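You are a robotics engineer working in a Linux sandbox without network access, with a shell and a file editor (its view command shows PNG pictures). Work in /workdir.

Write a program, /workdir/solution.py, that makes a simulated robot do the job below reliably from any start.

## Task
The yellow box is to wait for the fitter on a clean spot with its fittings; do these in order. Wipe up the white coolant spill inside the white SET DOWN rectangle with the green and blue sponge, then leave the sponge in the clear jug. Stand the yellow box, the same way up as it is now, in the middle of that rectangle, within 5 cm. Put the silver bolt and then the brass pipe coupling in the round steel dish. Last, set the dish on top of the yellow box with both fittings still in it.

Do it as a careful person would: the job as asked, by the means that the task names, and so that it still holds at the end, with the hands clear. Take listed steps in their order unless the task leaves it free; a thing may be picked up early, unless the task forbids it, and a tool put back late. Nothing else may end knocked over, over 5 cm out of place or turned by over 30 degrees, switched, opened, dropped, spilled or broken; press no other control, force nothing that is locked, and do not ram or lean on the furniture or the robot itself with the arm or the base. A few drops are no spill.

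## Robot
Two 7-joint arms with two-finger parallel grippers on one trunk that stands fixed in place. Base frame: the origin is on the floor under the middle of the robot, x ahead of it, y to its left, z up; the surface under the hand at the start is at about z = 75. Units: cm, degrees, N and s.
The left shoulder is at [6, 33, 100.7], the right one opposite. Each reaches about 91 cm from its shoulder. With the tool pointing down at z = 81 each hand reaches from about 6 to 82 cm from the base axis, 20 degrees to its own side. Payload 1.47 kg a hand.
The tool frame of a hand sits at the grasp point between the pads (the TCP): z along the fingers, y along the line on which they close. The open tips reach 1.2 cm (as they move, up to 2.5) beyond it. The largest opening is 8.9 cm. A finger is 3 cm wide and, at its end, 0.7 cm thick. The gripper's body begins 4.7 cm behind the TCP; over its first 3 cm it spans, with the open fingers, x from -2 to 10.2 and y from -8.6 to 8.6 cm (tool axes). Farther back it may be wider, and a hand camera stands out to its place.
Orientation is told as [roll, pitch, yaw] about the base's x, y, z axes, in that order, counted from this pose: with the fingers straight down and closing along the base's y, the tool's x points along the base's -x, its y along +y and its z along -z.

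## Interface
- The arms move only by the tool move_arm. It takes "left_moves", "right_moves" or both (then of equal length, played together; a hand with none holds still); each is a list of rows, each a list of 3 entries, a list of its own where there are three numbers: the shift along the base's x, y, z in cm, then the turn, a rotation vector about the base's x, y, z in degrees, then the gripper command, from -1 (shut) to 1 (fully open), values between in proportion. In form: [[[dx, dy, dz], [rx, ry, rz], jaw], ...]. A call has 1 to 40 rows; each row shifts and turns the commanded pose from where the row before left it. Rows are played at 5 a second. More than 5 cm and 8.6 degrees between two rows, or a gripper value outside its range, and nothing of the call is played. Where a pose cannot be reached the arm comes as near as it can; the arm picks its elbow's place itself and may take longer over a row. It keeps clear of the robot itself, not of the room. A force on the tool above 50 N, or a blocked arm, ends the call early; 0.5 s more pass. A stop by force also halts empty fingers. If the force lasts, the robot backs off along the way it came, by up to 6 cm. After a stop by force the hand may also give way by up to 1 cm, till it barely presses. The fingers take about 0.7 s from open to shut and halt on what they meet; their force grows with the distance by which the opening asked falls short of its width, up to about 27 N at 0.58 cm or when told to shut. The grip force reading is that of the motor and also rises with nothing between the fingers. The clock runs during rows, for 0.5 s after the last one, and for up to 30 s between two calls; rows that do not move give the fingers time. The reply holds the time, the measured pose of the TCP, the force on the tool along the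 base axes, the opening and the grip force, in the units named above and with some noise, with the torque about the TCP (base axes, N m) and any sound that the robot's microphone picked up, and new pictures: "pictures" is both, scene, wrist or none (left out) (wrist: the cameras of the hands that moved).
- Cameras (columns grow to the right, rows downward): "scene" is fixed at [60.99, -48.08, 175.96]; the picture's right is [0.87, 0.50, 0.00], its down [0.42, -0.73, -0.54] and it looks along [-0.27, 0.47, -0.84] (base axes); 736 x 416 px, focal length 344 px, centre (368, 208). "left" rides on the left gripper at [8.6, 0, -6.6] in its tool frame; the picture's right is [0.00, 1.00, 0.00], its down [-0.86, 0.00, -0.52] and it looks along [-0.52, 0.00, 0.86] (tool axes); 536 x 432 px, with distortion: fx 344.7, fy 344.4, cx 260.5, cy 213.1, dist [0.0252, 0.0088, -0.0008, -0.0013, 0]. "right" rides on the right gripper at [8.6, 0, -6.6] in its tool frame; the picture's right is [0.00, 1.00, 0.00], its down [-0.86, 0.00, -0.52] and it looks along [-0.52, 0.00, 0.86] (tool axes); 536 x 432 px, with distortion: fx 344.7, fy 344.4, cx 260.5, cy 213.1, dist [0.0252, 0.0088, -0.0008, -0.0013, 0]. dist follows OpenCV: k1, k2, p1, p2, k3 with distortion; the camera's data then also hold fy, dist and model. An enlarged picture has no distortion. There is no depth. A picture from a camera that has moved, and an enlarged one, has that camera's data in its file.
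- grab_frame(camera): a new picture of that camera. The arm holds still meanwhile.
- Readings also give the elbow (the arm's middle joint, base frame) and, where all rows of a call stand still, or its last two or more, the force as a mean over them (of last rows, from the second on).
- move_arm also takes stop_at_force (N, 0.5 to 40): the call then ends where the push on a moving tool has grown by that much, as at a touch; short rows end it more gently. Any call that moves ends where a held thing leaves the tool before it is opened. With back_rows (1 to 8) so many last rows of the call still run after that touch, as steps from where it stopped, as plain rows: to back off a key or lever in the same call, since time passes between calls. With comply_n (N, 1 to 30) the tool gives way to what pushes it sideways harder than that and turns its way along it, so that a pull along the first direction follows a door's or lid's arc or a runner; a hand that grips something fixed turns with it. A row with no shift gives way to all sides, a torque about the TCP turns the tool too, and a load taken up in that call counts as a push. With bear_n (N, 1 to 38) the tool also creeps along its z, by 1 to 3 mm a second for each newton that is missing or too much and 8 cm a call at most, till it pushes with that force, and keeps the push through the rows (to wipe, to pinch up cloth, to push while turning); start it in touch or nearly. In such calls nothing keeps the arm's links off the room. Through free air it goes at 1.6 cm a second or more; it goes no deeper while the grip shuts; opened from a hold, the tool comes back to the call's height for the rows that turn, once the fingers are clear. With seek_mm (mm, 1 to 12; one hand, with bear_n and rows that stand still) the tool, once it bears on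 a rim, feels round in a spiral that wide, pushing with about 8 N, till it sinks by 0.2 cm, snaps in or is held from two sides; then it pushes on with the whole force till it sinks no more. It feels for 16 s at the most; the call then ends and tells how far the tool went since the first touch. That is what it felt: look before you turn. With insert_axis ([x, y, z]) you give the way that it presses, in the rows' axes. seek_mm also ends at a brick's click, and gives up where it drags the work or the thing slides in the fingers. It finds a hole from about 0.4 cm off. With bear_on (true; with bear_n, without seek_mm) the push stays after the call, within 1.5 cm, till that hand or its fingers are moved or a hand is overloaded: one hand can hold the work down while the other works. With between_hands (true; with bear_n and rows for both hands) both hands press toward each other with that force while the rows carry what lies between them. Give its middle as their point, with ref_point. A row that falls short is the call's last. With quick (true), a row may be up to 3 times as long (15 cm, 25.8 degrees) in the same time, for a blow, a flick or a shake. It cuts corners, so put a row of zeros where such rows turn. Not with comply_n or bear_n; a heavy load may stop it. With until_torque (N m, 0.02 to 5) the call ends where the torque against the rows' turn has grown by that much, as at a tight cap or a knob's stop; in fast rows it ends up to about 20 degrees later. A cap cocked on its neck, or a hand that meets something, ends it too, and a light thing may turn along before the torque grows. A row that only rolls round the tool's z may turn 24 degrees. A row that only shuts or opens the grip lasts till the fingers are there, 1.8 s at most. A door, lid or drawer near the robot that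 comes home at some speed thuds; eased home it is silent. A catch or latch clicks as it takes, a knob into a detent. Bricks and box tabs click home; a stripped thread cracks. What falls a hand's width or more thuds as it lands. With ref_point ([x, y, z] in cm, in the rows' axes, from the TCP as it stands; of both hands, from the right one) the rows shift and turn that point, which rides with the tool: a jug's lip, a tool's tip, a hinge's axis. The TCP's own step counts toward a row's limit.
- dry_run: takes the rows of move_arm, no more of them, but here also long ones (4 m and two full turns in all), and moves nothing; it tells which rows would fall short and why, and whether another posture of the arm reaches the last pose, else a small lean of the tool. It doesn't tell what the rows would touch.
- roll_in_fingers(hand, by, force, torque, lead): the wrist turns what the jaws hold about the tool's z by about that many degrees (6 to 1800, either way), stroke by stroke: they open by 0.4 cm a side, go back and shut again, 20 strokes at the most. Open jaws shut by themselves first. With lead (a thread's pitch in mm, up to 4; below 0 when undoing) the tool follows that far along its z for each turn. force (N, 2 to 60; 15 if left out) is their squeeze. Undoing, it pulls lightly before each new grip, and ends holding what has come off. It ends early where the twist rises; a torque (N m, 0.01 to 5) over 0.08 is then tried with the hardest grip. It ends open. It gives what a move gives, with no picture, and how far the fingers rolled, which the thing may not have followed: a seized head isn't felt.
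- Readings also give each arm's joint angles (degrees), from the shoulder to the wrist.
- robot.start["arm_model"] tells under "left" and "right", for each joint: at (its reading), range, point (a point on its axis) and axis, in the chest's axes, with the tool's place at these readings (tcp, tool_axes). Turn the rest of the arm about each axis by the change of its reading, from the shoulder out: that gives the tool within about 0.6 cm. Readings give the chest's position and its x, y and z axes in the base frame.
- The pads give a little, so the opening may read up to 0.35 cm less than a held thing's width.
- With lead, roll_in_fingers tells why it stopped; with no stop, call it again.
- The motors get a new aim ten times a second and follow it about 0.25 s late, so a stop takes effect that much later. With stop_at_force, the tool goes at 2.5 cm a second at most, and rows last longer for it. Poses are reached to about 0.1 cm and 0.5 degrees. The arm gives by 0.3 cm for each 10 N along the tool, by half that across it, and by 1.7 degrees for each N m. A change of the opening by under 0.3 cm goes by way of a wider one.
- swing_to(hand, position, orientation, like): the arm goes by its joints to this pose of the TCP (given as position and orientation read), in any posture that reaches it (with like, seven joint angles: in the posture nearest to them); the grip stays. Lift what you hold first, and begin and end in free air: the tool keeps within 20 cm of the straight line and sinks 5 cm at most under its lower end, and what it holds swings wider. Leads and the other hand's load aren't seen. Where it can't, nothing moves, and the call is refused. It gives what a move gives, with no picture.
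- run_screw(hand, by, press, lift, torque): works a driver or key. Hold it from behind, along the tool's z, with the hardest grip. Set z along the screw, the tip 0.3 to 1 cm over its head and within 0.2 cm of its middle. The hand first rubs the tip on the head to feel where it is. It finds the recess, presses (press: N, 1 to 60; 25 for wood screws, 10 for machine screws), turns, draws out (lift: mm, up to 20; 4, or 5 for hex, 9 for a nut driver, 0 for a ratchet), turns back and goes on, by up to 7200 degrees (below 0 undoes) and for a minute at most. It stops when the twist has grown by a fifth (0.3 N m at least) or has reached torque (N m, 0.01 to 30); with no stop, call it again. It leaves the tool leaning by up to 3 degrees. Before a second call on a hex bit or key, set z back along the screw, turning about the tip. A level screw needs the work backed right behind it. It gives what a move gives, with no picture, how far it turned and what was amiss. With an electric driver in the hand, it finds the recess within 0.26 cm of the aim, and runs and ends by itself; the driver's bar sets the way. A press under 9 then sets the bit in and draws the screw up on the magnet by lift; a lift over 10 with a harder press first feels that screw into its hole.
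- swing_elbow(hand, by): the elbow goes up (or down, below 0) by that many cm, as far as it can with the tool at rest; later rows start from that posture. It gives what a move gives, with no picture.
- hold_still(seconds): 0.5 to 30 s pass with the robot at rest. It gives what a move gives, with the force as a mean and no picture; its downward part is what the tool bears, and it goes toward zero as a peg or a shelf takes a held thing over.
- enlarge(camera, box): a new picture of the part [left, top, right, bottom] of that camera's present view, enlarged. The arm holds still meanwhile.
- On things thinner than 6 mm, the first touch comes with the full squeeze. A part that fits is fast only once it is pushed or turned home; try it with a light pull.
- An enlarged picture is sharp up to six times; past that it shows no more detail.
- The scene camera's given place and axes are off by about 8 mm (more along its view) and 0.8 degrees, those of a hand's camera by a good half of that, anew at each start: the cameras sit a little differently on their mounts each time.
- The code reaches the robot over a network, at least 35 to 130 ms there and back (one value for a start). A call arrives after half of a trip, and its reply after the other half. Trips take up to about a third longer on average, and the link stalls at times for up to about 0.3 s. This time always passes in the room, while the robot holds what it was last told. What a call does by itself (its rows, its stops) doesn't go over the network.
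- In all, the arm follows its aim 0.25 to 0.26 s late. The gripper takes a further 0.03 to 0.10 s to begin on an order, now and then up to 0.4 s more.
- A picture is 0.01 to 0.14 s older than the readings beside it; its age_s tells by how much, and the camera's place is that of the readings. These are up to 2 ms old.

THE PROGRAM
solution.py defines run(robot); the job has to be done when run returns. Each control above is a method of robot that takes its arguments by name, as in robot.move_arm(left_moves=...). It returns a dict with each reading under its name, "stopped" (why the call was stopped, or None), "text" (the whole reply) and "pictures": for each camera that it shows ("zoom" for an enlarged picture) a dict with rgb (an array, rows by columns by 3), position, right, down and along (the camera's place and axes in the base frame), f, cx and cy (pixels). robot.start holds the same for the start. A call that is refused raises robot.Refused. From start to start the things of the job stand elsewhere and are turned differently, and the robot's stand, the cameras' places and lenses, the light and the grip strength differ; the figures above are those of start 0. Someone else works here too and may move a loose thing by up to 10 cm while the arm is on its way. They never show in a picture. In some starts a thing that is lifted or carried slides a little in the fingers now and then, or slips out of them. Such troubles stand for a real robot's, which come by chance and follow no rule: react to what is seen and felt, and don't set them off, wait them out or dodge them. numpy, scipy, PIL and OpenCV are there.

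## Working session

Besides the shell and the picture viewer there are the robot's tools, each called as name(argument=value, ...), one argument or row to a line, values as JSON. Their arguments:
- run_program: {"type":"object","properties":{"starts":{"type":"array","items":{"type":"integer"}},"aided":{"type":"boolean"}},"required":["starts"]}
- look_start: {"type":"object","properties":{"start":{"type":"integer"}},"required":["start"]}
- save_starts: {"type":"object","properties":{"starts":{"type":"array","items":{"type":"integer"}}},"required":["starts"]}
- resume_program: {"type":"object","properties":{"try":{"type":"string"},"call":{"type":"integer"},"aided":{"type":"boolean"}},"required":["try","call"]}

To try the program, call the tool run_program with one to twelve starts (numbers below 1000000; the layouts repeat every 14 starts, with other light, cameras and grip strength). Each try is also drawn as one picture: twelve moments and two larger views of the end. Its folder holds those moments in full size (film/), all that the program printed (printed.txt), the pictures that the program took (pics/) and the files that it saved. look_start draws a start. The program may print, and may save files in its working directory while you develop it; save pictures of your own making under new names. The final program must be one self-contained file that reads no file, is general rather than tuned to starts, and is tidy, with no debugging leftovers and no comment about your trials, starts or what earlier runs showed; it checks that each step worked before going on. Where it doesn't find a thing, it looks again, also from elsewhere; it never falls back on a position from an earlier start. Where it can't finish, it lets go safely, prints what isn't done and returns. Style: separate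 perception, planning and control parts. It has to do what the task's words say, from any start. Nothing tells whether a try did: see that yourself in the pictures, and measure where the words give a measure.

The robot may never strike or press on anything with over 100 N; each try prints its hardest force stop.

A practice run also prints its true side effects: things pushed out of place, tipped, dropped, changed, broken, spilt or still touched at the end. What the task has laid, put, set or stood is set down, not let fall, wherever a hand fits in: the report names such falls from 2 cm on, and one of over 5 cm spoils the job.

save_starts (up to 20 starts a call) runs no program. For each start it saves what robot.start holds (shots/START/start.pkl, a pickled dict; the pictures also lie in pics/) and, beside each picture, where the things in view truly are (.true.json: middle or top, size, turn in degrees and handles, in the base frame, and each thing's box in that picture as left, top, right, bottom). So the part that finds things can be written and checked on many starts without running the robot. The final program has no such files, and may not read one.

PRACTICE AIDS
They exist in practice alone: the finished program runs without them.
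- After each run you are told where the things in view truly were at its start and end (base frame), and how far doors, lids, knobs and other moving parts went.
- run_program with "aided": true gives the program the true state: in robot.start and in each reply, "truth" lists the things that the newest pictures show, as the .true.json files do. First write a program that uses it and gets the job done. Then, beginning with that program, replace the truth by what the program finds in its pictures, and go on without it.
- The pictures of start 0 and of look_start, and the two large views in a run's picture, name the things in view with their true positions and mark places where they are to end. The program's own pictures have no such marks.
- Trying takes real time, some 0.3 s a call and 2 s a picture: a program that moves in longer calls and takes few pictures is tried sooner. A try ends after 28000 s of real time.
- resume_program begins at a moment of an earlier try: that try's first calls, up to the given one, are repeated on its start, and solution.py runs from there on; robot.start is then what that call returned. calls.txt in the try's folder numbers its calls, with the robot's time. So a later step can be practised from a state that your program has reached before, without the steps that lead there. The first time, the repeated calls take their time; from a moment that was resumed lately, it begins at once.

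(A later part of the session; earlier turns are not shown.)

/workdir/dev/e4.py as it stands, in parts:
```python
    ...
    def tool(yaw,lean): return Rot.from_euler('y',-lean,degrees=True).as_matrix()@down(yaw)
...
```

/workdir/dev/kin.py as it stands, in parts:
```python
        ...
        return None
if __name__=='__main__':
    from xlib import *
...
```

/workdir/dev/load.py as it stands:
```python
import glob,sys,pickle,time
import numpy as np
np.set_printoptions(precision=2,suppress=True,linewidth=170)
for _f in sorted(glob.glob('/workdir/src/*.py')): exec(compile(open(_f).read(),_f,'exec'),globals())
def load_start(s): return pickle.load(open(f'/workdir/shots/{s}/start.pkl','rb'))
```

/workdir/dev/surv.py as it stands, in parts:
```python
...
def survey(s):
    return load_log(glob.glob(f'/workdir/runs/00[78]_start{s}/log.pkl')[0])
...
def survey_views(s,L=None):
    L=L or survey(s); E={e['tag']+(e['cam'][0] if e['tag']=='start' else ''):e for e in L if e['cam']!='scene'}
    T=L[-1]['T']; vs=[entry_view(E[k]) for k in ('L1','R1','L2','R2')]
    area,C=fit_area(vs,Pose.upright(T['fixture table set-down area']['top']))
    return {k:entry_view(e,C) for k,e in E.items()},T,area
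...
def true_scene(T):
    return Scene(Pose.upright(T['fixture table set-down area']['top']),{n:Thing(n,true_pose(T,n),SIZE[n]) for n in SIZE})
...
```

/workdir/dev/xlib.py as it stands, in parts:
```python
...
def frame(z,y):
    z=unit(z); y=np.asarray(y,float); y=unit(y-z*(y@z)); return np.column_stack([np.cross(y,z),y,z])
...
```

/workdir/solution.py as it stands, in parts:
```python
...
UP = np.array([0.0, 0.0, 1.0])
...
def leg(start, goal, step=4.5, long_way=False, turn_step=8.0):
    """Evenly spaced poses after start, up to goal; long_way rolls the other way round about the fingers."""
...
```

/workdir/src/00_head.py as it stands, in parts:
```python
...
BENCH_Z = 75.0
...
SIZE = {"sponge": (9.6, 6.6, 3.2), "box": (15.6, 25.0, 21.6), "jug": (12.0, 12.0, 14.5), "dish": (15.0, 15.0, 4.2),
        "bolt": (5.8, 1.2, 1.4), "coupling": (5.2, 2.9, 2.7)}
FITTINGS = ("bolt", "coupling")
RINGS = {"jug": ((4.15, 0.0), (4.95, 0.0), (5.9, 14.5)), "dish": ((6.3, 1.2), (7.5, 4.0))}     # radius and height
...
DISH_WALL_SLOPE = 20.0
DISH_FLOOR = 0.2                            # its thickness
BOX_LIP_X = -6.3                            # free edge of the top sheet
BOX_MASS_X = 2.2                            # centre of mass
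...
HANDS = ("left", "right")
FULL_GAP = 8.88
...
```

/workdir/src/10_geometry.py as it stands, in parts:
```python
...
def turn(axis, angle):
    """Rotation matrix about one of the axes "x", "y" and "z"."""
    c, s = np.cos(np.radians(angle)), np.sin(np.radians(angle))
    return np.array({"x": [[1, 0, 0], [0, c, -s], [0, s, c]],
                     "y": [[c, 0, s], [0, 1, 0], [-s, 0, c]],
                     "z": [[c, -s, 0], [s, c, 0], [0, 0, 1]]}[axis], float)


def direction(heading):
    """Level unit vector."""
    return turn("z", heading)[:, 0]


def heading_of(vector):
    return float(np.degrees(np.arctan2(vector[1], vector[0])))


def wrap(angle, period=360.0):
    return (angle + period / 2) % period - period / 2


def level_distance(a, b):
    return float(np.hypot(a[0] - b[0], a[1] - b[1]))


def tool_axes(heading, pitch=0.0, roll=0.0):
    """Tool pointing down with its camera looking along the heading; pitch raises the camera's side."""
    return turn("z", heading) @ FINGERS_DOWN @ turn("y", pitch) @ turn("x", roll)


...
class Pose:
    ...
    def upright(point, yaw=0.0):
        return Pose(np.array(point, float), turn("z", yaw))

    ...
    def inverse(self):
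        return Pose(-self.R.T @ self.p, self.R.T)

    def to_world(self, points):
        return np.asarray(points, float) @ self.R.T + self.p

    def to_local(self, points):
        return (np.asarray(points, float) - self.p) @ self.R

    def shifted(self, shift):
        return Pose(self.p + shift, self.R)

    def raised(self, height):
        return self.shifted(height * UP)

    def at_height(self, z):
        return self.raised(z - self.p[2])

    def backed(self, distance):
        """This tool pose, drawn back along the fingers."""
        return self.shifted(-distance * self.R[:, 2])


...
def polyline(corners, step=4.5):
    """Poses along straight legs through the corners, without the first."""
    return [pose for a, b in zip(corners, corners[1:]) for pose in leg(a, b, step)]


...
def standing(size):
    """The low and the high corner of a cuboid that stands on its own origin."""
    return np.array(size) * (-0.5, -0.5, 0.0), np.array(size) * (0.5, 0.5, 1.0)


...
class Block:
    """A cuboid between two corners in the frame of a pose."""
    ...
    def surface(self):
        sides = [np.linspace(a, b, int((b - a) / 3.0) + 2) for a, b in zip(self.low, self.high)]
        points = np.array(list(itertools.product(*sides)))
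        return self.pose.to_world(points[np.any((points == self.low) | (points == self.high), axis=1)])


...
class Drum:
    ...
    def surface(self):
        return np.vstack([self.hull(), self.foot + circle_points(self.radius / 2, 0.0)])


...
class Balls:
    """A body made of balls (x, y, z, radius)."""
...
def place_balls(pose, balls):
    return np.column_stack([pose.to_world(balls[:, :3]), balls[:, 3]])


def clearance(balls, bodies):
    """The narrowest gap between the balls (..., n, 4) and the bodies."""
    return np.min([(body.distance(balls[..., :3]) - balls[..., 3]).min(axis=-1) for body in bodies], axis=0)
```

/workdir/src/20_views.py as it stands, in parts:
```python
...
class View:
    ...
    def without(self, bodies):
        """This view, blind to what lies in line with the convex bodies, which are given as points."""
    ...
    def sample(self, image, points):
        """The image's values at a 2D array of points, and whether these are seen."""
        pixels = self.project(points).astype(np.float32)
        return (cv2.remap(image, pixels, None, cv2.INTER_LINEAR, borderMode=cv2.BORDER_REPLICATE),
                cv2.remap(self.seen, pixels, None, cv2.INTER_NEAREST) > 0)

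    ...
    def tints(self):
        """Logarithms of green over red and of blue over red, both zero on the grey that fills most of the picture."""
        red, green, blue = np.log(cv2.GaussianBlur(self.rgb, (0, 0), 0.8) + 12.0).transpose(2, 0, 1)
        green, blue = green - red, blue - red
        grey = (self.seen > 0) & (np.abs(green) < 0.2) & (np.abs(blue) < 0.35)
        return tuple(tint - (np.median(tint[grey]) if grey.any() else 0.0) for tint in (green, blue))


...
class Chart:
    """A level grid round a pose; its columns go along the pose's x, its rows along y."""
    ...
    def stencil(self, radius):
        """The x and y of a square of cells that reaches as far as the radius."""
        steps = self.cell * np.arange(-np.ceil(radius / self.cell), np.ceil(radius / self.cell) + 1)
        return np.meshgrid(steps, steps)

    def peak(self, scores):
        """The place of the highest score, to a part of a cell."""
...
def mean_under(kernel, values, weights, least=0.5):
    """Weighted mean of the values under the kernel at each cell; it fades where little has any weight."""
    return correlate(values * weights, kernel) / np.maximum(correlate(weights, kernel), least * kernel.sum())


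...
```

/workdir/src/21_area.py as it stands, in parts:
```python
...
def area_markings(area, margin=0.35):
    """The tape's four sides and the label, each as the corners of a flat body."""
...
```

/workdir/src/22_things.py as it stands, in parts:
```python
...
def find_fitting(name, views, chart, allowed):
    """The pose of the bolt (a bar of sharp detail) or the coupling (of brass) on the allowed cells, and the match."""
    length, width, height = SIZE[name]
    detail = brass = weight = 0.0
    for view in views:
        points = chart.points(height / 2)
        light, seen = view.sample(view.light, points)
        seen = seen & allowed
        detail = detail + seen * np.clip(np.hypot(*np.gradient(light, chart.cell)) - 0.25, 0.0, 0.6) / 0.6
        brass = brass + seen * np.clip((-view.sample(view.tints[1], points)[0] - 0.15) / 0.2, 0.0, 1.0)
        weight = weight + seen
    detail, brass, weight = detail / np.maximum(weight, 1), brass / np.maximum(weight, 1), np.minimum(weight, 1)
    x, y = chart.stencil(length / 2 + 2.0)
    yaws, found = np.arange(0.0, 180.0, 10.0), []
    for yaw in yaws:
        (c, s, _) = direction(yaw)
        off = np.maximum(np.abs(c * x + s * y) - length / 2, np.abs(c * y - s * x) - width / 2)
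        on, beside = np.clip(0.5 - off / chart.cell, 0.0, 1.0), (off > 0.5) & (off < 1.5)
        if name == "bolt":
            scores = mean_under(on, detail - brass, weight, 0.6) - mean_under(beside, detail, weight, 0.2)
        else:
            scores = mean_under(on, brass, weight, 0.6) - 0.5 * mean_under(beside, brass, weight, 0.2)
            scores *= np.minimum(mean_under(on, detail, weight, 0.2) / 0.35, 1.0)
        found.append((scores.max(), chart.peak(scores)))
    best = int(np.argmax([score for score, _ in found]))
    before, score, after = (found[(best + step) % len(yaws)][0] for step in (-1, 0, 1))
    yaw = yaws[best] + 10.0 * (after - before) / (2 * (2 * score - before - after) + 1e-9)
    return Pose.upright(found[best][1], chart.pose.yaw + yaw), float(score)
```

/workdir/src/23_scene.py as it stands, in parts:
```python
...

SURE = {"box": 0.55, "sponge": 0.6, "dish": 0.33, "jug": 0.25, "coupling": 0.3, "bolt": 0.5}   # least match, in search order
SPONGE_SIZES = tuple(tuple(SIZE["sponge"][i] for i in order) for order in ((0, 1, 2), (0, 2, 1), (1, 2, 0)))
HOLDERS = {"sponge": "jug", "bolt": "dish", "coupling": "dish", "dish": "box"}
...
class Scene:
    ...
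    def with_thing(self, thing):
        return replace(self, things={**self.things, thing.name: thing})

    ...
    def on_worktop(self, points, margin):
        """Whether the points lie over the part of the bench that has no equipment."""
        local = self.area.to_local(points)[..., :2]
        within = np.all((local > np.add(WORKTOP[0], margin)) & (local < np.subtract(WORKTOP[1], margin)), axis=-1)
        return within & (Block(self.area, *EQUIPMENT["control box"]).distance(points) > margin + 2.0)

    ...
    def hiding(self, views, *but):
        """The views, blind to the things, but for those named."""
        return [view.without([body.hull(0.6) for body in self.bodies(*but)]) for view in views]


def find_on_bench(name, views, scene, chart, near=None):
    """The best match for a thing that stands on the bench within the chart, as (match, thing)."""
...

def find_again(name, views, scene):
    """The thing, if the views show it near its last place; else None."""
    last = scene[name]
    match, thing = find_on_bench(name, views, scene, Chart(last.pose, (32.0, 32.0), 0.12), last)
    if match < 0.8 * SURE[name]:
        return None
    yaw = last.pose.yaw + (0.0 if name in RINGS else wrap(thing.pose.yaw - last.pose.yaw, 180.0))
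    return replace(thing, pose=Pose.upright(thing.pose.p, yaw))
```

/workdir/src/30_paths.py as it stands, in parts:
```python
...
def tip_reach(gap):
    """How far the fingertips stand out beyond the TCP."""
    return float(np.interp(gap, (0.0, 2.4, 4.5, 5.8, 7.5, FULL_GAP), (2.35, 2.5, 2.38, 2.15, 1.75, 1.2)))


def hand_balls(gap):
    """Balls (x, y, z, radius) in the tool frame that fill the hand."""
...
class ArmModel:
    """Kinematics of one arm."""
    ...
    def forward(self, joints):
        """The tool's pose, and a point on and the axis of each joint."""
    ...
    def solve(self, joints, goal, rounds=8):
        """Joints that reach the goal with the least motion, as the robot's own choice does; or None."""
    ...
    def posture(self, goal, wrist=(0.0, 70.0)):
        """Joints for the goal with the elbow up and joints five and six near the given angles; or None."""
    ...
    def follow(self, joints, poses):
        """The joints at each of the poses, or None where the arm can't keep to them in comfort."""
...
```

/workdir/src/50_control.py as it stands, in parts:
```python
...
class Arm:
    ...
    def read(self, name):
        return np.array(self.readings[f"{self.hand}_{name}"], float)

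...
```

```bash
cd /workdir && cat > /tmp/t4.py <<'EOF'
exec(open('/workdir/dev/surv.py').read())
def variants(views,chart,allowed,tp):
    length,width,height=SIZE['bolt']
    D=[];W=[];B=[]
    for view in views:
        points = chart.points(height / 2)
        light, seen = view.sample(view.light, points); seen=seen&allowed
        D.append(np.hypot(*np.gradient(light, chart.cell))); W.append(seen)
        B.append(np.clip((-view.sample(view.tints[1], points)[0] - 0.15) / 0.2, 0.0, 1.0))
    D,W,B=map(np.array,(D,W,B)); n=np.maximum(W.sum(0),1); w=W.any(0)
    brass=(B*W).sum(0)/n
    maps={}
    for lo,hi in((.25,.85),(.4,1.4)):
        d=np.clip((D-lo)/(hi-lo),0,1)
        maps[f'mean{lo}']=(d*W).sum(0)/n
        db=np.array([cv2.GaussianBlur(x,(0,0),0.15/chart.cell) for x in d])
        maps[f'geo{lo}']=((np.sqrt(db)*W).sum(0)/n)**2
    x, y = chart.stencil(length / 2 + 2.5)
    near=np.linalg.norm(chart.points()-tp.p,axis=2)
    out={}
    for k,detail in maps.items():
        S={}
        for yaw in np.arange(0,180,10.):
            c,s,_=direction(yaw); u,v=c*x+s*y,c*y-s*x
            off=np.maximum(abs(u)-length/2,abs(v)-width/2)
            on,beside=np.clip(0.5-off/chart.cell,0,1),(off>.5)&(off<1.5)
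            m=lambda K,l=.6,d=detail-brass:mean_under(K,d,w,l)
            base=m(on); bs=m(beside,.2,detail); ends=m(beside&(abs(v)<1.2),.2,detail)
            halves=np.minimum(m(on*(v>0.15)),m(on*(v<-0.15)))
            for kk,sc in dict(base=base-bs,ends=base-bs-.6*ends,halves=halves-bs,both=halves-bs-.6*ends).items():
                S[kk]=np.maximum(S.get(kk,-9),sc)
        for kk,sc in S.items(): out[k,kk]=(sc[near<.8].max() if (near<.8).any() else np.nan,sc[near>5].max())
    return out
R={}
for s in range(101,114):
    V,T,a=survey_views(s); ts=true_scene(T)
    for ks in (('L1','R1','L2','R2'),('R1',),('Rb',)):
        vs=[v.without(area_markings(a)) for v in ts.hiding([V[k] for k in ks],'bolt')]
        ch=Chart(a@Pose.upright((-11.75,-20,0)),(47.5,110),0.2) if len(ks)>1 else Chart(ts['bolt'].pose,(32,32),0.15)
        for k,v in variants(vs,ch,ts.on_worktop(ch.points(),.4),ts['bolt'].pose).items(): R.setdefault((ks[0]+str(len(ks)),)+k,[]).append(v)
for k,v in R.items():
    v=np.array(v); print(k,'true',np.sort(v[:,0])[:4],'false',np.sort(v[:,1])[::-1][:4])
EOF
python3 /tmp/t4.py
```

```text
('L14', 'mean0.25', 'base') true [0.7  0.73 0.76 0.77] false [0.55 0.49 0.49 0.49]
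('L14', 'mean0.25', 'ends') true [0.66 0.7  0.72 0.73] false [0.46 0.44 0.44 0.42]
('L14', 'mean0.25', 'halves') true [0.69 0.69 0.71 0.72] false [0.41 0.41 0.41 0.4 ]
('L14', 'mean0.25', 'both') true [0.65 0.66 0.68 0.68] false [0.33 0.32 0.32 0.31]
('L14', 'geo0.25', 'base') true [0.67 0.73 0.74 0.75] false [0.49 0.47 0.46 0.44]
('L14', 'geo0.25', 'ends') true [0.65 0.69 0.7  0.72] false [0.41 0.4  0.4  0.39]
('L14', 'geo0.25', 'halves') true [0.64 0.67 0.71 0.71] false [0.37 0.36 0.36 0.36]
('L14', 'geo0.25', 'both') true [0.62 0.65 0.67 0.68] false [0.29 0.28 0.28 0.28]
('L14', 'mean0.4', 'base') true [0.54 0.63 0.65 0.66] false [0.44 0.4  0.34 0.34]
('L14', 'mean0.4', 'ends') true [0.53 0.62 0.63 0.65] false [0.41 0.36 0.29 0.29]
('L14', 'mean0.4', 'halves') true [0.54 0.57 0.59 0.59] false [0.3  0.29 0.29 0.28]
('L14', 'mean0.4', 'both') true [0.52 0.56 0.57 0.58] false [0.26 0.26 0.24 0.23]
('L14', 'geo0.4', 'base') true [0.5  0.58 0.63 0.63] false [0.43 0.37 0.29 0.29]
('L14', 'geo0.4', 'ends') true [0.5  0.57 0.61 0.62] false [0.39 0.32 0.27 0.26]
('L14', 'geo0.4', 'halves') true [0.47 0.53 0.57 0.57] false [0.28 0.28 0.24 0.24]
('L14', 'geo0.4', 'both') true [0.46 0.52 0.55 0.56] false [0.26 0.25 0.2  0.19]
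('R11', 'mean0.25', 'base') true [0.   0.58 0.7  0.74] false [0.54 0.48 0.47 0.45]
('R11', 'mean0.25', 'ends') true [0.   0.58 0.68 0.73] false [0.52 0.48 0.47 0.44]
('R11', 'mean0.25', 'halves') true [0.   0.57 0.58 0.65] false [0.53 0.48 0.38 0.37]
('R11', 'mean0.25', 'both') true [0.   0.55 0.57 0.63] false [0.53 0.46 0.36 0.36]
('R11', 'geo0.25', 'base') true [0.   0.55 0.67 0.71] false [0.52 0.47 0.46 0.44]
('R11', 'geo0.25', 'ends') true [0.   0.54 0.65 0.69] false [0.5  0.47 0.46 0.43]
('R11', 'geo0.25', 'halves') true [0.   0.52 0.55 0.62] false [0.5  0.46 0.36 0.36]
('R11', 'geo0.25', 'both') true [0.   0.51 0.53 0.6 ] false [0.5  0.44 0.35 0.35]
('R11', 'mean0.4', 'base') true [0.   0.43 0.54 0.54] false [0.45 0.27 0.2  0.18]
('R11', 'mean0.4', 'ends') true [0.   0.43 0.53 0.54] false [0.45 0.27 0.2  0.18]
('R11', 'mean0.4', 'halves') true [0.   0.35 0.46 0.53] false [0.38 0.35 0.17 0.16]
('R11', 'mean0.4', 'both') true [0.   0.35 0.45 0.51] false [0.38 0.35 0.16 0.15]
('R11', 'geo0.4', 'base') true [0.   0.4  0.51 0.51] false [0.42 0.3  0.2  0.18]
('R11', 'geo0.4', 'ends') true [0.   0.39 0.51 0.51] false [0.42 0.3  0.19 0.18]
('R11', 'geo0.4', 'halves') true [0.   0.34 0.44 0.5 ] false [0.39 0.32 0.17 0.16]
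('R11', 'geo0.4', 'both') true [0.   0.33 0.43 0.5 ] false [0.39 0.31 0.15 0.15]
('Rb1', 'mean0.25', 'base') true [0.68 0.78 0.78 0.79] false [0.76 0.51 0.35 0.25]
('Rb1', 'mean0.25', 'ends') true [0.67 0.78 0.78 0.78] false [0.66 0.45 0.33 0.22]
('Rb1', 'mean0.25', 'halves') true [0.63 0.66 0.67 0.69] false [0.64 0.43 0.26 0.23]
('Rb1', 'mean0.25', 'both') true [0.6  0.65 0.66 0.68] false [0.59 0.37 0.24 0.22]
('Rb1', 'geo0.25', 'base') true [0.63 0.74 0.74 0.76] false [0.73 0.49 0.34 0.24]
('Rb1', 'geo0.25', 'ends') true [0.62 0.73 0.73 0.74] false [0.62 0.43 0.32 0.21]
('Rb1', 'geo0.25', 'halves') true [0.6  0.62 0.63 0.64] false [0.61 0.41 0.26 0.22]
('Rb1', 'geo0.25', 'both') true [0.59 0.61 0.61 0.63] false [0.55 0.36 0.24 0.2 ]
('Rb1', 'mean0.4', 'base') true [0.52 0.68 0.69 0.69] false [0.5  0.23 0.22 0.13]
('Rb1', 'mean0.4', 'ends') true [0.52 0.68 0.69 0.69] false [0.47 0.22 0.11 0.1 ]
('Rb1', 'mean0.4', 'halves') true [0.47 0.55 0.55 0.57] false [0.38 0.2  0.19 0.13]
('Rb1', 'mean0.4', 'both') true [0.47 0.55 0.55 0.57] false [0.37 0.19 0.1  0.1 ]
('Rb1', 'geo0.4', 'base') true [0.48 0.65 0.65 0.65] false [0.47 0.22 0.2  0.13]
('Rb1', 'geo0.4', 'ends') true [0.47 0.64 0.65 0.65] false [0.44 0.21 0.12 0.1 ]
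('Rb1', 'geo0.4', 'halves') true [0.43 0.53 0.53 0.55] false [0.37 0.18 0.18 0.12]
('Rb1', 'geo0.4', 'both') true [0.42 0.52 0.52 0.54] false [0.35 0.18 0.09 0.08]
```

```bash
cd /workdir && python3 - <<'EOF'
p='/workdir/src/22_things.py'; s=open(p).read()
a=s.index('    x, y = chart.stencil(length / 2 + 2.0)'); b=s.index('        found.append((scores.max(), chart.peak(scores)))')
s=s[:a]+'''    x, y = chart.stencil(length / 2 + 2.0)
    yaws, found = np.arange(0.0, 180.0, 10.0), []
    for yaw in yaws:
        along, across = x * direction(yaw)[0] + y * direction(yaw)[1], y * direction(yaw)[0] - x * direction(yaw)[1]
        off = np.maximum(np.abs(along) - length / 2, np.abs(across) - width / 2)
        on, beside = np.clip(0.5 - off / chart.cell, 0.0, 1.0), (off > 0.5) & (off < 1.5)
        if name == "bolt":
            halves = [mean_under(on * (side * across > 0.15), detail - brass, weight, 0.6) for side in (-1, 1)]
            scores = np.minimum(*halves) - mean_under(beside, detail, weight, 0.2)
            scores -= 0.6 * mean_under(beside & (np.abs(across) < width), detail, weight, 0.2)
        else:
            scores = mean_under(on, brass, weight, 0.6) - 0.5 * mean_under(beside, brass, weight, 0.2)
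            scores *= np.minimum(mean_under(on, detail, weight, 0.2) / 0.35, 1.0)
'''+s[b:]
open(p,'w').write(s)
p='/workdir/src/23_scene.py'; s=open(p).read()
s=s.replace('"jug": 0.25, "coupling": 0.3, "bolt": 0.5}','"jug": 0.25, "coupling": 0.3, "bolt": 0.42}')
a=s.index('def find_again')
s=s[:a]+'''def find_again(name, views, scene):
    """The thing, if the views show it at or very near its last place; else None."""
    last = scene[name]
    span = last.size[0] + 10.0 if name not in ("box", "sponge") else 60.0
    match, thing = find_on_bench(name, views, scene, Chart(last.pose, (span, span), 0.12), last)
    if match < 0.8 * SURE[name] or level_distance(thing.pose.p, last.pose.p) > 2.0:
        return None
    turned = 0.0 if name in RINGS else wrap(thing.pose.yaw - last.pose.yaw, 180.0)
    return replace(thing, pose=Pose.upright(thing.pose.p, last.pose.yaw + turned)) if abs(turned) < 20.0 else None
'''
open(p,'w').write(s)
EOF
cat >> src/30_paths.py <<'EOF'


@dataclass(frozen=True, eq=False)
class Course:
    """Where an arm will be after some poses, and the least room that it has on the way."""
    model: ArmModel
    pose: Pose
    joints: np.ndarray
    poses: tuple = ()
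    room: float = np.inf

    def onward(self):
        """An empty course from the end of this one."""
        return replace(self, poses=())

    def room_along(self, track, shape, bodies):
        """The room at each of the postures. Only the fingers and the load may come down to the bench."""
        balls = np.array([self.model.balls(joints, shape) for joints in track])
        bulky = balls[:, balls[0, :, 3] > 0.75]
        return np.minimum(clearance(balls, bodies), (bulky[..., 2] - bulky[..., 3]).min(axis=1) - BENCH_Z)

    def along(self, poses, shape, bodies, margin):
        """The course continued through the poses, or None. A tight start may be left, but not made tighter."""
        if not poses:
            return self
        track = self.model.follow(self.joints, poses)
        if track is None:
            return None
        room = self.room_along([self.joints] + track, shape, bodies)
        if room[1:].min() < min(margin, room[0] - 0.2) or room[-1] < min(margin, room[0] + 0.5):
            return None
        return replace(self, pose=poses[-1], joints=track[-1], poses=self.poses + tuple(poses),
                       room=min(self.room, room[1:].min()))

    def straight(self, goal, shape, bodies, margin=0.3, step=2.5):
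        return self.along(leg(self.pose, goal, step), shape, bodies, margin)

    def travel(self, goal, shape, bodies, margin=1.5, step=4.5):
        """The course continued to the goal by the lowest free way up, across and down; or None."""
        if clearance(place_balls(goal, shape), bodies) < margin:
            return None
        lowest = min(self.pose.p[2], goal.p[2])
        heights = [lowest, lowest + 2.0] + [z for z in BENCH_Z + np.array([12.0, 22.0, 30.0, 38.0]) if z > lowest + 4.0]
        for height, long_way in itertools.product(heights, (False, True)):
            first = self.pose.at_height(max(height, self.pose.p[2]))
            last = goal.at_height(max(height, goal.p[2]))
            poses = leg(self.pose, first, step) + leg(first, last, step, long_way) + leg(last, goal, step)
            if all(clearance(place_balls(pose, shape), bodies) > margin for pose in poses[len(poses) // 3::3]):
                course = self.along(poses, shape, bodies, margin)
                if course:
                    return course
        return None

    def can_swing_to(self, joints, bodies):
        """Whether the open hand and the arm keep well clear while all joints turn evenly to these angles."""
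        track = np.linspace(self.joints, joints, 14)
        return bool(self.room_along(track, hand_balls(FULL_GAP), bodies).min() > 3.0)
EOF
cat > src/40_errands.py <<'EOF'


# ======================================================================================================
# Planning: errands, each of which takes a thing and puts it down elsewhere
# ======================================================================================================

SWING_Z = BENCH_Z + 31.0                    # the empty hand swings only from this height up
ROOMY = 1.5                                 # a plan with this much room needs no better one
WRIST_DOWN = ((0.0, 70.0),)                 # joints five and six to start from, for a hand that points down
WRIST_LEVEL = ((-120.0, 50.0), (120.0, 50.0), (0.0, -20.0), (-60.0, -40.0), (60.0, -40.0))


@dataclass(frozen=True, eq=False)
class Stop:
    """A pose at which the hand grips or lets go, and how the empty hand gets in or out."""
    pose: Pose
    opening: float
    outside: Pose
    squeeze: float = 0.0
    lift: float = 3.0


@dataclass(frozen=True, eq=False)
class Errand:
    """grasps(scene, shoulder) and places(scene, grip, tool) give the stops to choose from, the best first."""
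    name: str
    grasps: object
    places: object
    holder: str = None
    strokes: object = None
    wrists: tuple = WRIST_DOWN
    step: float = 4.0
    margin: float = 1.5


@dataclass(frozen=True, eq=False)
class Reach:
    """The way of the empty hand: a swing to the entry, then rows to the outside of the grasp and into it."""
    hand: str
    grasp: Stop
    entry: Course
    way_down: Course
    way_in: Course


@dataclass(frozen=True, eq=False)
class Delivery:
    """The way of the full hand to just above the place, and down to it."""
    place: Stop
    across: Course
    room: float


def loaded_shape(thing, grip, gap):
    """The hand's balls with the thing in it; grip is the thing's pose in the tool frame."""
    points = replace(thing, pose=Pose.upright((0.0, 0.0, 0.0))).bodies[0].surface()
    return np.vstack([hand_balls(gap), np.insert(grip.to_world(points), 3, 0.0, axis=1)])


def high_poses(model, pose):
    """Poses above this one from which the hand may swing, drawn toward the shoulder if need be."""
    inward = direction(heading_of(model.shoulder - pose.p))
    height = max(pose.p[2], SWING_Z + 6.0 * abs(pose.R[2, 1]))
    return [pose.at_height(height + more).shifted(pull * inward) for pull, more in ((0.0, 0.0), (9.0, 0.0), (4.0, 8.0))]


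def plan_reach(hand, rest, grasp, bodies, thing_bodies, wrist):
    """The reach of an arm from its rest to the grasp, or None."""
    narrow, wide = hand_balls(grasp.opening), hand_balls(FULL_GAP)
    if clearance(place_balls(grasp.pose, narrow), bodies) < 0.3:
        return None
    for pose in high_poses(rest.model, grasp.outside):
        joints = rest.model.posture(pose, wrist)
        if joints is None:
            continue
        entry = Course(rest.model, pose, joints)
        way_down = entry.straight(grasp.outside, wide, bodies + thing_bodies, 1.0, 4.5)
        way_in = way_down and way_down.onward().straight(grasp.pose, narrow, bodies)
        if way_in and rest.can_swing_to(joints, bodies + thing_bodies):
            return Reach(hand, grasp, entry, way_down, way_in)
    return None


def plan_exit(course, stop, rest, bodies):
    """The course of the empty hand from the stop to a pose from which it can swing to its rest; or None."""
    out = course.straight(stop.outside, hand_balls(stop.opening), bodies)
    for pose in high_poses(course.model, stop.outside) if out else ():
        up = out.straight(pose, hand_balls(stop.opening), bodies, 1.0, 4.5)
        if up and up.can_swing_to(rest.joints, bodies):
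            return up
    return None


def plan_delivery(errand, scene, course, grip, gap, rest, others):
    """The first good delivery for a hand that has lifted the thing, or None."""
    shape = loaded_shape(scene[errand.name], grip, gap)
    around = scene.equipment + others + scene.bodies(errand.name, *carried_along(errand.name))
    beside = scene.equipment + others + scene.bodies(errand.name, *carried_along(errand.name), errand.holder)
    if errand.holder == "jug":
        beside += scene["jug"].bodies[1:2]

    def deliveries():
        for place in errand.places(scene, grip, course.pose):
            if clearance(place_balls(place.pose, np.vstack([shape, hand_balls(place.opening)])), beside) < 0.3:
                continue
            if course.model.solve(course.joints, place.pose, rounds=20) is None:
                continue
            across = course.travel(place.pose.raised(place.lift), shape, around, errand.margin, errand.step)
            down = across and across.straight(place.pose, shape, beside)
            away = down and plan_exit(down, place, rest, beside)
            if away:
                yield Delivery(place, across, away.room)

    return roomiest(deliveries(), lambda delivery: delivery.room, min(ROOMY, course.room), most=4)


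def plan_errand(errand, scene, rests):
    """The reach with which one of the arms can do the whole errand, or None."""
    thing = scene[errand.name]

    def plans():
        for hand in sorted(rests, key=lambda hand: level_distance(rests[hand].model.shoulder, thing.pose.p)):
            rest, others = rests[hand], other_arms(rests, hand)
            bodies = scene.equipment + others + scene.bodies(errand.name)
            for grasp, wrist in itertools.product(errand.grasps(scene, rest.model.shoulder), errand.wrists):
                reach = plan_reach(hand, rest, grasp, bodies, thing.bodies, wrist)
                if reach is None:
                    continue
                grip = grasp.pose.inverse() @ thing.pose
                shape = loaded_shape(thing, grip, grasp.squeeze)
                clear = scene.equipment + others + scene.bodies(errand.name, *carried_along(errand.name))
                course = reach.way_in.straight(grasp.pose.raised(grasp.lift), shape, clear)
                if course and errand.strokes:
                    course = (errand.strokes(scene, course, grip, shape, clear) or [None])[-1]
                delivery = course and plan_delivery(errand, scene, course.onward(), grip, grasp.squeeze, rest, others)
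                if delivery:
                    yield reach, delivery.room

    plan = roomiest(plans(), lambda plan: plan[1], ROOMY, most=6)
    return plan and plan[0]


def roomiest(plans, room, enough, most):
    """The first plan with enough room, or else the one with the most among the first few."""
    tried = []
    for plan in itertools.islice(plans, most):
        if room(plan) >= enough:
            return plan
        tried.append(plan)
    return max(tried, key=room, default=None)


def carried_along(name):
    return FITTINGS if name == "dish" else ()


def other_arms(rests, hand):
    coarse = np.array([(3.0, 0.0, -5.0, 9.0), (0.0, 0.0, -17.0, 6.0)])
    return [Balls(rest.model.balls(rest.joints, coarse)) for other, rest in rests.items() if other != hand]


def by_turn(stops, tool):
    """The stops, those first that take the least turn from the tool's pose."""
    return sorted(stops, key=lambda stop: -np.trace(stop.pose.R @ tool.R.T))


def tip_depth(gap, pitch):
    """How far the lowest corner of the fingertips lies below the TCP."""
    return tip_reach(gap) * np.cos(np.radians(pitch)) + 1.55 * abs(np.sin(np.radians(pitch)))
EOF
cat > src/41_task.py <<'EOF'


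# ======================================================================================================
# Planning: the grasps and places of this job
# ======================================================================================================

def from_above(pose, opening, squeeze, hover=10.0, lift=3.0):
    return Stop(pose, opening, pose.backed(hover), squeeze, lift)


def sponge_cross_grasps(scene, shoulder):
    """From above across the sponge's width, with the fingertips clear of the bench."""
    sponge = scene["sponge"]
    _, width, height = sponge.size
    poses = [sponge.pose @ Pose((height + 0.2) * UP, tool_axes(flip, pitch))
             for pitch in (0.0, 20.0, -20.0, 35.0) for flip in (0.0, 180.0)]
    return [from_above(pose, min(width + 2.5, FULL_GAP), 0.7 * width) for pose in poses]


def sponge_end_grasps(scene, shoulder):
    """Across the sponge's width at its very end, with the fingers pointing along it as nearly as they can."""
    sponge = scene["sponge"]
    length, width, height = sponge.size
    opening, squeeze = min(width + 2.5, FULL_GAP), 0.5 * width
    if height > length:
        return [from_above(sponge.pose @ Pose((height - 0.3) * UP, tool_axes(flip)), opening, squeeze) for flip in (0.0, 180.0)]
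    poses = [sponge.pose @ Pose.upright((0.0, 0.0, 0.0), flip)
             @ Pose(np.array([0.2 - length / 2, 0.0, max(height / 2 + 1.0, tip_depth(squeeze, pitch) + 0.3)]), tool_axes(0.0, pitch))
             for pitch in (63.0, 55.0) for flip in (0.0, 180.0)]
    return [Stop(pose, opening, pose.backed(5.0).raised(5.0), squeeze) for pose in poses]


def jug_places(scene, grip, tool):
    """The sponge hangs almost upright over the jug's floor; the hand's linkage stays just above the rim."""
    jug, sponge = scene["jug"], scene["sponge"]
    middle = grip.to_world(sponge.size[2] / 2 * UP)
    pitch = -15.0 if sponge.size[0] > sponge.size[2] else 0.0
    stops = []
    for heading in np.arange(0.0, 360.0, 20.0):
        axes = tool_axes(heading, pitch)
        point = jug.pose.p - pitch / 20.0 * direction(heading) - axes @ middle
        pose = Pose(point, axes).at_height(jug.pose.p[2] + jug.size[2] - 2.6)
        stops.append(Stop(pose, sponge.size[1] + 0.3, pose.backed(8.0), lift=14.5))
    return by_turn(stops, tool)


def sponge_lay_places(rests):
    """Places in the area, from which the sponge can be taken by its end and put in the jug."""
    def places(scene, grip, tool):
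        sponge, now = scene["sponge"], tool @ grip
        spots = [scene.area @ Pose.upright((x, y, 0.0), yaw) for x in (-2.0, 3.0) for y in (0.0, -8.0, 8.0, -15.0)
                 for yaw in np.arange(0.0, 360.0, 30.0)]
        tried = {}
        for spot in sorted(spots, key=lambda spot: level_distance(spot.p, now.p) + 0.1 * abs(wrap(spot.yaw - now.yaw))):
            key = (*np.round(spot.p, 1), round(spot.yaw) % 180)
            if key not in tried:
                tried[key] = can_stow(scene.with_thing(replace(sponge, pose=spot)), rests)
            if tried[key]:
                yield from_above(spot @ grip.inverse(), min(sponge.size[1] + 2.0, FULL_GAP), 0.0, hover=5.0)
    return places


def can_stow(scene, rests):
    """Whether an arm gets at the sponge's end with room to spare."""
    hand = min(rests, key=lambda hand: level_distance(rests[hand].model.shoulder, scene["jug"].pose.p))
    bodies = scene.equipment + other_arms(rests, hand) + scene.bodies("sponge")
    reaches = (plan_reach(hand, rests[hand], grasp, bodies, [], WRIST_DOWN[0]) for grasp in sponge_end_grasps(scene, None)[:2])
    return any(reach and clearance(reach.way_in.model.balls(reach.way_in.joints, hand_balls(FULL_GAP)), bodies) > 2.5
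               for reach in reaches)


def wiping_strokes(spill):
    """Lanes along the area, to and fro, that cover the spill."""
    def strokes(scene, course, grip, shape, bodies):
        local = scene.area.to_local(spill)
        low, high = local.min(axis=0), local.max(axis=0)
        middle, half = (low[0] + high[0]) / 2, max((high[0] - low[0]) / 2 - 2.0, 0.0)
        lanes = middle + half * np.array([0.0, -1.0, 1.0, 0.0])
        now = course.pose @ grip
        turns = sorted(np.arange(0.0, 360.0, 45.0), key=lambda yaw: abs(wrap(scene.area.yaw + yaw - now.yaw)) + 2 * (yaw % 180))
        for yaw, order in itertools.product(turns, (1, -1)):
            ends = (low[1] - 4.5, high[1] + 4.5)[::order]
            corners = [scene.area @ Pose.upright((x, y, 0.0), yaw) @ grip.inverse()
                       for lane, x in enumerate(lanes) for y in ends[::(-1) ** lane]]
            above = course.onward().travel(corners[0].raised(2.0), shape, bodies)
            wiped = above and above.onward().along(polyline([above.pose, *corners], 2.0), shape, bodies, 0.8)
            lifted = wiped and wiped.onward().straight(corners[-1].raised(3.0), shape, bodies)
            if lifted:
                return above, replace(wiped, poses=tuple(corners)), lifted
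        return None
    return strokes


def box_grasps(scene, shoulder):
    """The top sheet is pinched from the open side, with the fingers pointing at the centre of mass."""
    box, stops = scene["box"], []
    for yaw, side in itertools.product((0.0, -10.0, 10.0, -20.0, 20.0), (90.0, -90.0)):
        depth = 4.0 - 0.02 * abs(yaw)
        x = BOX_LIP_X + depth
        point = np.array([x, (x - BOX_MASS_X) * np.tan(np.radians(yaw)), box.size[2] - 0.12])
        pose = box.pose @ Pose(point, tool_axes(yaw, 90.0) @ turn("z", side))
        stops.append(Stop(pose, 3.0, pose.backed(12.0), 0.0, lift=2.0))
    return stops


def box_places(scene, grip, tool):
    spots = [scene.area @ Pose.upright((x, y, 0.0), yaw) for x, y in ((0.0, 0.0), (1.5, 0.0), (0.0, -2.0), (0.0, 2.0))
             for yaw in (0.0, 8.0, -8.0)]
    poses = [spot @ grip.inverse() for spot in spots]
    return [Stop(pose, 1.6, pose.backed(9.0), lift=2.0) for pose in poses]


def fitting_grasps(name):
    def grasps(scene, shoulder):
        thing, stops = scene[name], []
        width = thing.size[1]
        for (pitch, roll), flip in itertools.product(((0.0, 0.0), (0.0, 12.0), (0.0, -12.0), (20.0, 0.0), (-20.0, 0.0)), (0.0, 180.0)):
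            axes = tool_axes(flip, pitch, roll)
            opening = width + 2.4
            height = tip_depth(width, pitch) + 0.2 + abs(np.sin(np.radians(roll))) * opening / 2
            point = axes[:, 2] * (height - thing.size[2] / 2) / axes[2, 2] + thing.size[2] / 2 * UP
            stops.append(from_above(thing.pose @ Pose(point, axes), opening, 0.0))
        return stops
    return grasps


def dish_places(name):
    """The first fitting goes to one side of the dish's floor, so that the second has room beside it."""
    def places(scene, grip, tool):
        dish, width = scene["dish"], scene[name].size[1]
        offsets = (2.8, -2.8) if name == "bolt" else (1.5, -1.5, 0.0)
        spots = [dish.pose.raised(DISH_FLOOR) @ Pose.upright((0.0, 0.0, 0.0), yaw) @ Pose.upright((0.0, offset, 0.0))
                 for yaw in (tool @ grip).yaw - dish.pose.yaw + np.arange(0.0, 360.0, 30.0) for offset in offsets]
        return by_turn([from_above(spot @ grip.inverse(), width + 1.0, 0.0, hover=7.0, lift=6.5) for spot in spots], tool)
    return places


def aside_places(name):
    """Places on the bench, outside the area."""
    def places(scene, grip, tool):
        now = tool @ grip
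        spots = [now.shifted(distance * direction(heading)).at_height(BENCH_Z)
                 for distance in (8.0, 14.0, 20.0, 26.0) for heading in np.arange(0.0, 360.0, 30.0)]
        return [from_above(spot @ grip.inverse(), scene[name].size[1] + 1.5, 0.0, hover=7.0) for spot in spots
                if scene.on_worktop(spot.p, 6.0) and not in_the_way(scene, spot.p, 5.0)]
    return places


def in_the_way(scene, point, margin):
    """Whether the point lies within the margin of where the box is to stand."""
    return Block(scene.area, *standing(SIZE["box"])).distance(point) < margin


def dish_grasps(scene, shoulder):
    """The wall is pinched, on the side toward the shoulder if it can be, with the fingers along its slope."""
    dish, stops = scene["dish"], []
    radius, height = RINGS["dish"][1]
    nearest = heading_of(shoulder - dish.pose.p)
    for turned, side in itertools.product(sorted(np.arange(-160.0, 181.0, 20.0), key=abs), (1.0, -1.0)):
        outward = nearest + turned
        point = dish.pose.p + (radius - 0.25) * direction(outward) + (height - 0.2) * UP
        stops.append(from_above(Pose(point, tool_axes(outward + side * 90.0, 0.0, side * DISH_WALL_SLOPE)), 3.0, 0.0))
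    return stops


def box_top_places(scene, grip, tool):
    box = scene["box"]
    middle = box.pose.to_world(((BOX_LIP_X + box.size[0] / 2) / 2, -0.5, box.size[2]))
    poses = [Pose.upright(middle, (tool @ grip).yaw + yaw) @ grip.inverse() for yaw in np.arange(0.0, 360.0, 20.0)]
    return by_turn([from_above(pose, 2.4, 0.0, hover=7.0, lift=3.0) for pose in poses], tool)


def wiping(spill, rests):
    return Errand("sponge", sponge_cross_grasps, sponge_lay_places(rests), strokes=wiping_strokes(spill))


def relaying(rests):
    return Errand("sponge", sponge_cross_grasps, sponge_lay_places(rests))


def stowing(name):
    """The errand that brings a thing to its holder."""
    if name == "sponge":
        return Errand(name, sponge_end_grasps, jug_places, HOLDERS[name])
    if name == "dish":
        return Errand(name, dish_grasps, box_top_places, HOLDERS[name], step=3.0)
    return Errand(name, fitting_grasps(name), dish_places(name), HOLDERS[name])


def moving_aside(name):
    return Errand(name, fitting_grasps(name), aside_places(name))


STANDING_BOX = Errand("box", box_grasps, box_places, wrists=WRIST_LEVEL, step=2.5, margin=0.8)


def rest_course(model):
    """The arm drawn back and up, out of the other's way."""
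    side = np.sign(model.shoulder[1])
    pose = Pose(model.shoulder + (24.0, side * 4.0, 24.0), tool_axes(side * 120.0))
    return Course(model, pose, model.posture(pose))
EOF
cat >> dev/surv.py <<'EOF'
_st=load_start(0)
_chest=Pose(np.array(_st['chest position'],float),np.array(_st['chest axes'],float).T)
MODELS={h:ArmModel(_st['arm_model'][h],_chest) for h in HANDS}
import json
def layout_scene(k):
    for f in glob.glob(f'/workdir/runs/*_start*/log.pkl'):
        s=int(f.split('start')[1].split('/')[0])
        if s%14==k and s>=100 and int(f.split('runs/')[1][:3])<=8:
            L=pickle.load(open(f,'rb')); T=L[-1]['T'] if isinstance(L[-1],dict) and 'T' in L[-1] else None
            if T: return true_scene(T)
try: LAY=pickle.load(open('/workdir/dev/layouts.pkl','rb'))
except Exception: LAY=None
EOF
python3 - <<'EOF'
exec(open('/workdir/dev/surv.py').read())
LAY={}
for s in range(101,114): LAY[s%14]=survey(s)[-1]['T']
L=pickle.load(open('/workdir/runs/005_start100/log.pkl','rb')); print(type(L), type(L[-1]), list(L[-1])[:8] if isinstance(L[-1],dict) else len(L[-1]))
T={}
for s in (2,16):
    for f in glob.glob(f'/workdir/shots/{s}/pics/*.true.json'):
        j=json.load(open(f)); j=j if isinstance(j,list) else j.get('things',j)
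        for t in j: T[t['name']]=t
print(list(T)); LAY[2]=T
pickle.dump(LAY,open('/workdir/dev/layouts.pkl','wb'))
for h in HANDS: r=rest_course(MODELS[h]); print(r.pose.p,r.joints,MODELS[h].forward(r.joints)[1][3], MODELS[h].low, MODELS[h].high)
EOF
```

```text
<class 'list'> <class 'dict'> ['tag', 'cam', 'pic', 'last']
['sponge', 'measuring jug', 'yellow box', 'fixture table set-down area', 'bolt', 'steel parts dish', 'brass coupling']
[ 30.01  37.01 124.7 ] [ -9.47 -32.49  -0.01  98.24  -0.01 114.24 -69.46] [ -5.15  31.15 128.23] [-175. -116. -175.   -3. -175.  -95. -175.] [175. 118. 175. 181. 175. 178. 175.]
[ 29.99 -36.99 124.7 ] [ -9.46 -32.49   0.01  98.23   0.   114.25 -69.48] [ -5.17 -31.13 128.23] [-175. -116. -175.   -3. -175.  -95. -175.] [175. 118. 175. 181. 175. 178. 175.]
```

```bash
cd /workdir && cat > dev/plantest.py <<'EOF'
exec(open('/workdir/dev/surv.py').read())
RESTS={h:rest_course(MODELS[h]) for h in HANDS}
def desc(pose):
    z=pose.R[:,2]; return f"{pose.p.round(0)} tilt{np.degrees(np.arccos(-z[2])):.0f} hd{heading_of(-pose.R[:,0]):.0f}"
def do(err,sc,label):
    t0=time.process_time(); r=plan_errand(err,sc,RESTS); t=time.process_time()-t0
    if r is None: print(f'   {label}: NONE t{t:.1f}'); return None
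    th=sc[err.name]; grip=r.grasp.pose.inverse()@th.pose; others=other_arms(RESTS,r.hand)
    shape=loaded_shape(th,grip,r.grasp.squeeze); clear=sc.equipment+others+sc.bodies(err.name,*carried_along(err.name))
    c=r.way_in.straight(r.grasp.pose.raised(r.grasp.lift),shape,clear)
    if err.strokes: c=err.strokes(sc,c,grip,shape,clear)[-1]
    d=plan_delivery(err,sc,c.onward(),grip,r.grasp.squeeze,RESTS[r.hand],others)
    new=d.place.pose@grip
    print(f"   {label}: {r.hand} {desc(r.grasp.pose)} q{r.way_in.joints.round().astype(int)} -> {desc(d.place.pose)} rows{len(d.across.poses)} top{max(p.p[2] for p in d.across.poses):.0f} room {r.way_in.room:.1f}/{d.room:.1f} t{t:.1f}")
    return sc.with_thing(replace(th,pose=Pose.upright(new.p,new.yaw)))
if __name__=='__main__':
  for k in (map(int,sys.argv[1:]) if len(sys.argv)>1 else range(14)):
    sc=true_scene(LAY[k]); print(k,sc.area.p[:2],{n:(*t.pose.p[:2].round(0).tolist(),round(t.pose.yaw)) for n,t in sc.things.items()})
    spill=sc.area.to_world([[-5.5,-6,0],[4.8,2.5,0]])
    s2=do(wiping(spill,RESTS),sc,'wipe')
    if s2: do(stowing('sponge'),s2,'stow')
    sc=replace(sc,things={n:t for n,t in sc.things.items() if n!='sponge'})
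    sc=do(STANDING_BOX,sc,'box') or sc.with_thing(replace(sc['box'],pose=sc.area))
    for n in (*FITTINGS,'dish'): sc=do(stowing(n),sc,n) or sc
EOF
timeout 550 python3 dev/plantest.py 0 1 2 3
```

```text
0 [61. 12.] {'sponge': (48.0, 9.0, 56), 'box': (57.0, -31.0, 0), 'jug': (44.0, 38.0, 76), 'dish': (32.0, -25.0, 119), 'bolt': (36.0, 12.0, -127), 'coupling': (51.0, -6.0, -65)}
   wipe: left [48.  9. 78.] tilt0 hd56 q[ 29  19   0 125   0  35 -95] -> [59.  4. 78.] tilt0 hd0 rows1 top81 room 6.0/1.9 t0.1
   stow: left [64.  4. 78.] tilt55 hd180 q[  35   37   -5  108 -121   27  145] -> [45. 37. 87.] tilt15 hd140 rows11 top101 room 2.9/1.9 t0.2
   box: NONE t1.8
   bolt: left [36. 12. 78.] tilt0 hd-127 q[ 35   2   0 152   0  26  88] -> [ 30. -23.  78.] tilt0 hd-127 rows10 top84 room 5.3/1.7 t0.1
   coupling: right [51. -6. 78.] tilt12 hd115 q[ 32  21  -1 128  -3  19  99] -> [ 34. -26.  78.] tilt12 hd-125 rows17 top85 room 2.8/1.9 t0.2
   dish: NONE t17.6
1 [66. 12.] {'sponge': (69.0, -11.0, 119), 'box': (62.0, -37.0, 0), 'jug': (37.0, 13.0, -91), 'dish': (38.0, -37.0, 120), 'bolt': (43.0, -18.0, -61), 'coupling': (52.0, -17.0, -149)}
   wipe: left [ 69. -11.  78.] tilt20 hd119 q[ 31  63   3  56  10  44 -34] -> [69.  4. 78.] tilt20 hd180 rows2 top81 room 2.7/2.7 t4.2
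   stow: left [74.  4. 78.] tilt55 hd180 q[  42   54  -25   84 -106    9  137] -> [39. 14. 87.] tilt15 hd-160 rows11 top101 room 2.9/1.9 t0.1
   box: NONE t1.9
   bolt: right [ 43. -18.  78.] tilt0 hd-61 q[ 21   8   0 144   0  28 -98] -> [ 40. -35.  78.] tilt0 hd-61 rows6 top84 room 3.5/1.8 t0.0
   coupling: right [ 52. -17.  78.] tilt0 hd-149 q[ 19  21   0 124   0  35 -12] -> [ 37. -37.  78.] tilt0 hd-59 rows13 top84 room 5.7/1.8 t0.0
   dish: NONE t2.8
2 [66. 22.] {'sponge': (52.0, 27.0, 69), 'box': (62.0, -26.0, 0), 'jug': (37.0, 15.0, 88), 'dish': (40.0, -29.0, 54), 'bolt': (39.0, -8.0, 178), 'coupling': (48.0, -8.0, 98)}
   wipe: left [52. 27. 78.] tilt0 hd69 q[   7   17    0  130    0   34 -104] -> [64. 14. 78.] tilt0 hd60 rows2 top81 room 4.2/3.8 t0.3
   stow: left [62. 10. 78.] tilt55 hd60 q[   1   59    6   69   43   83 -132] -> [36. 14. 87.] tilt15 hd60 rows9 top101 room 2.9/2.4 t0.1
   box: NONE t2.0
   bolt: right [39. -8. 78.] tilt0 hd178 q[ 38  10   0 141   0  29  40] -> [ 40. -32.  78.] tilt0 hd178 rows8 top84 room 5.3/1.8 t0.0
   coupling: right [48. -8. 78.] tilt12 hd98 q[ 34  17  -3 134 -13  18 125] -> [ 40. -27.  78.] tilt12 hd8 rows37 top87 room 5.1/1.8 t0.2
   dish: NONE t6.0
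3 [66. 12.] {'sponge': (50.0, 4.0, 42), 'box': (62.0, -33.0, 0), 'jug': (43.0, 23.0, 132), 'dish': (38.0, -28.0, -116), 'bolt': (46.0, -13.0, 125), 'coupling': (36.0, 5.0, 143)}
   wipe: left [50.  4. 78.] tilt0 hd42 q[  33   26    0  114    0   39 -105] -> [64.  4. 78.] tilt0 hd0 rows1 top81 room 6.3/2.6 t0.1
   stow: left [69.  4. 78.] tilt55 hd180 q[  37   44  -12   97 -117   20  142] -> [45. 23. 87.] tilt15 hd180 rows10 top101 room 2.9/2.0 t0.1
   box: NONE t1.9
   bolt: right [ 46. -13.  78.] tilt0 hd125 q[ 26  15   0 134   0  31  81] -> [ 36. -30.  78.] tilt0 hd125 rows8 top87 room 4.5/2.6 t0.0
   coupling: left [35.  5. 78.] tilt12 hd143 q[ 53  10  -4 139 -19  35  28] -> [ 40. -28.  78.] tilt12 hd-67 rows20 top85 room 5.1/1.7 t0.1
   dish: NONE t7.9
```

```bash
cd /workdir && python3 - <<'EOF'
p='/workdir/src/30_paths.py'; s=open(p).read()
s=s.replace('''        """The room at each of the postures. Only the fingers and the load may come down to the bench."""''','''        """The room at each of the postures. The fingers and the load may come down to the bench, the rest nearly."""''')
s=s.replace("(bulky[..., 2] - bulky[..., 3]).min(axis=1) - BENCH_Z)","3.0 * ((bulky[..., 2] - bulky[..., 3]).min(axis=1) - BENCH_Z - 0.3))")
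open(p,'w').write(s)
p='/workdir/src/40_errands.py'; s=open(p).read()
s=s.replace("yield reach, delivery.room","yield reach")
s=s.replace('''    plan = roomiest(plans(), lambda plan: plan[1], ROOMY, most=6)
    return plan and plan[0]''','''    return roomiest(plans(), lambda reach: reach.way_in.room, ROOMY, most=6)''')
open(p,'w').write(s)
EOF
cat > /tmp/t5.py <<'EOF'
__name__='x'
exec(open('/workdir/dev/plantest.py').read())
sc=true_scene(LAY[int(sys.argv[1])]); sc=replace(sc,things={n:t for n,t in sc.things.items() if n!='sponge'})
th=sc['box']
for hand in HANDS:
  rest=RESTS[hand]; others=other_arms(RESTS,hand); bodies=sc.equipment+others+sc.bodies('box')
  for gi,g in enumerate(box_grasps(sc,None)):
    for w in WRIST_LEVEL:
        o=[]
        for pose in high_poses(rest.model,g.outside):
            q=rest.model.posture(pose,w)
            if q is None: o.append('-'); continue
            e=Course(rest.model,pose,q); d=e.straight(g.outside,hand_balls(FULL_GAP),bodies+th.bodies,1.0,4.5)
            i=d and d.straight(g.pose,hand_balls(3),bodies)
            sw=rest.room_along(np.linspace(rest.joints,q,14),hand_balls(FULL_GAP),bodies+th.bodies).min()
            o.append(f"{q.round().astype(int)} down{bool(d)} in{bool(i)} sw{sw:.0f}")
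        if set(o)!={'-'}: print(hand,gi,w,o[0],'|',o[2])
EOF
python3 /tmp/t5.py 2 | cut -c1-200 | head -70
```

```text
(no output)
```

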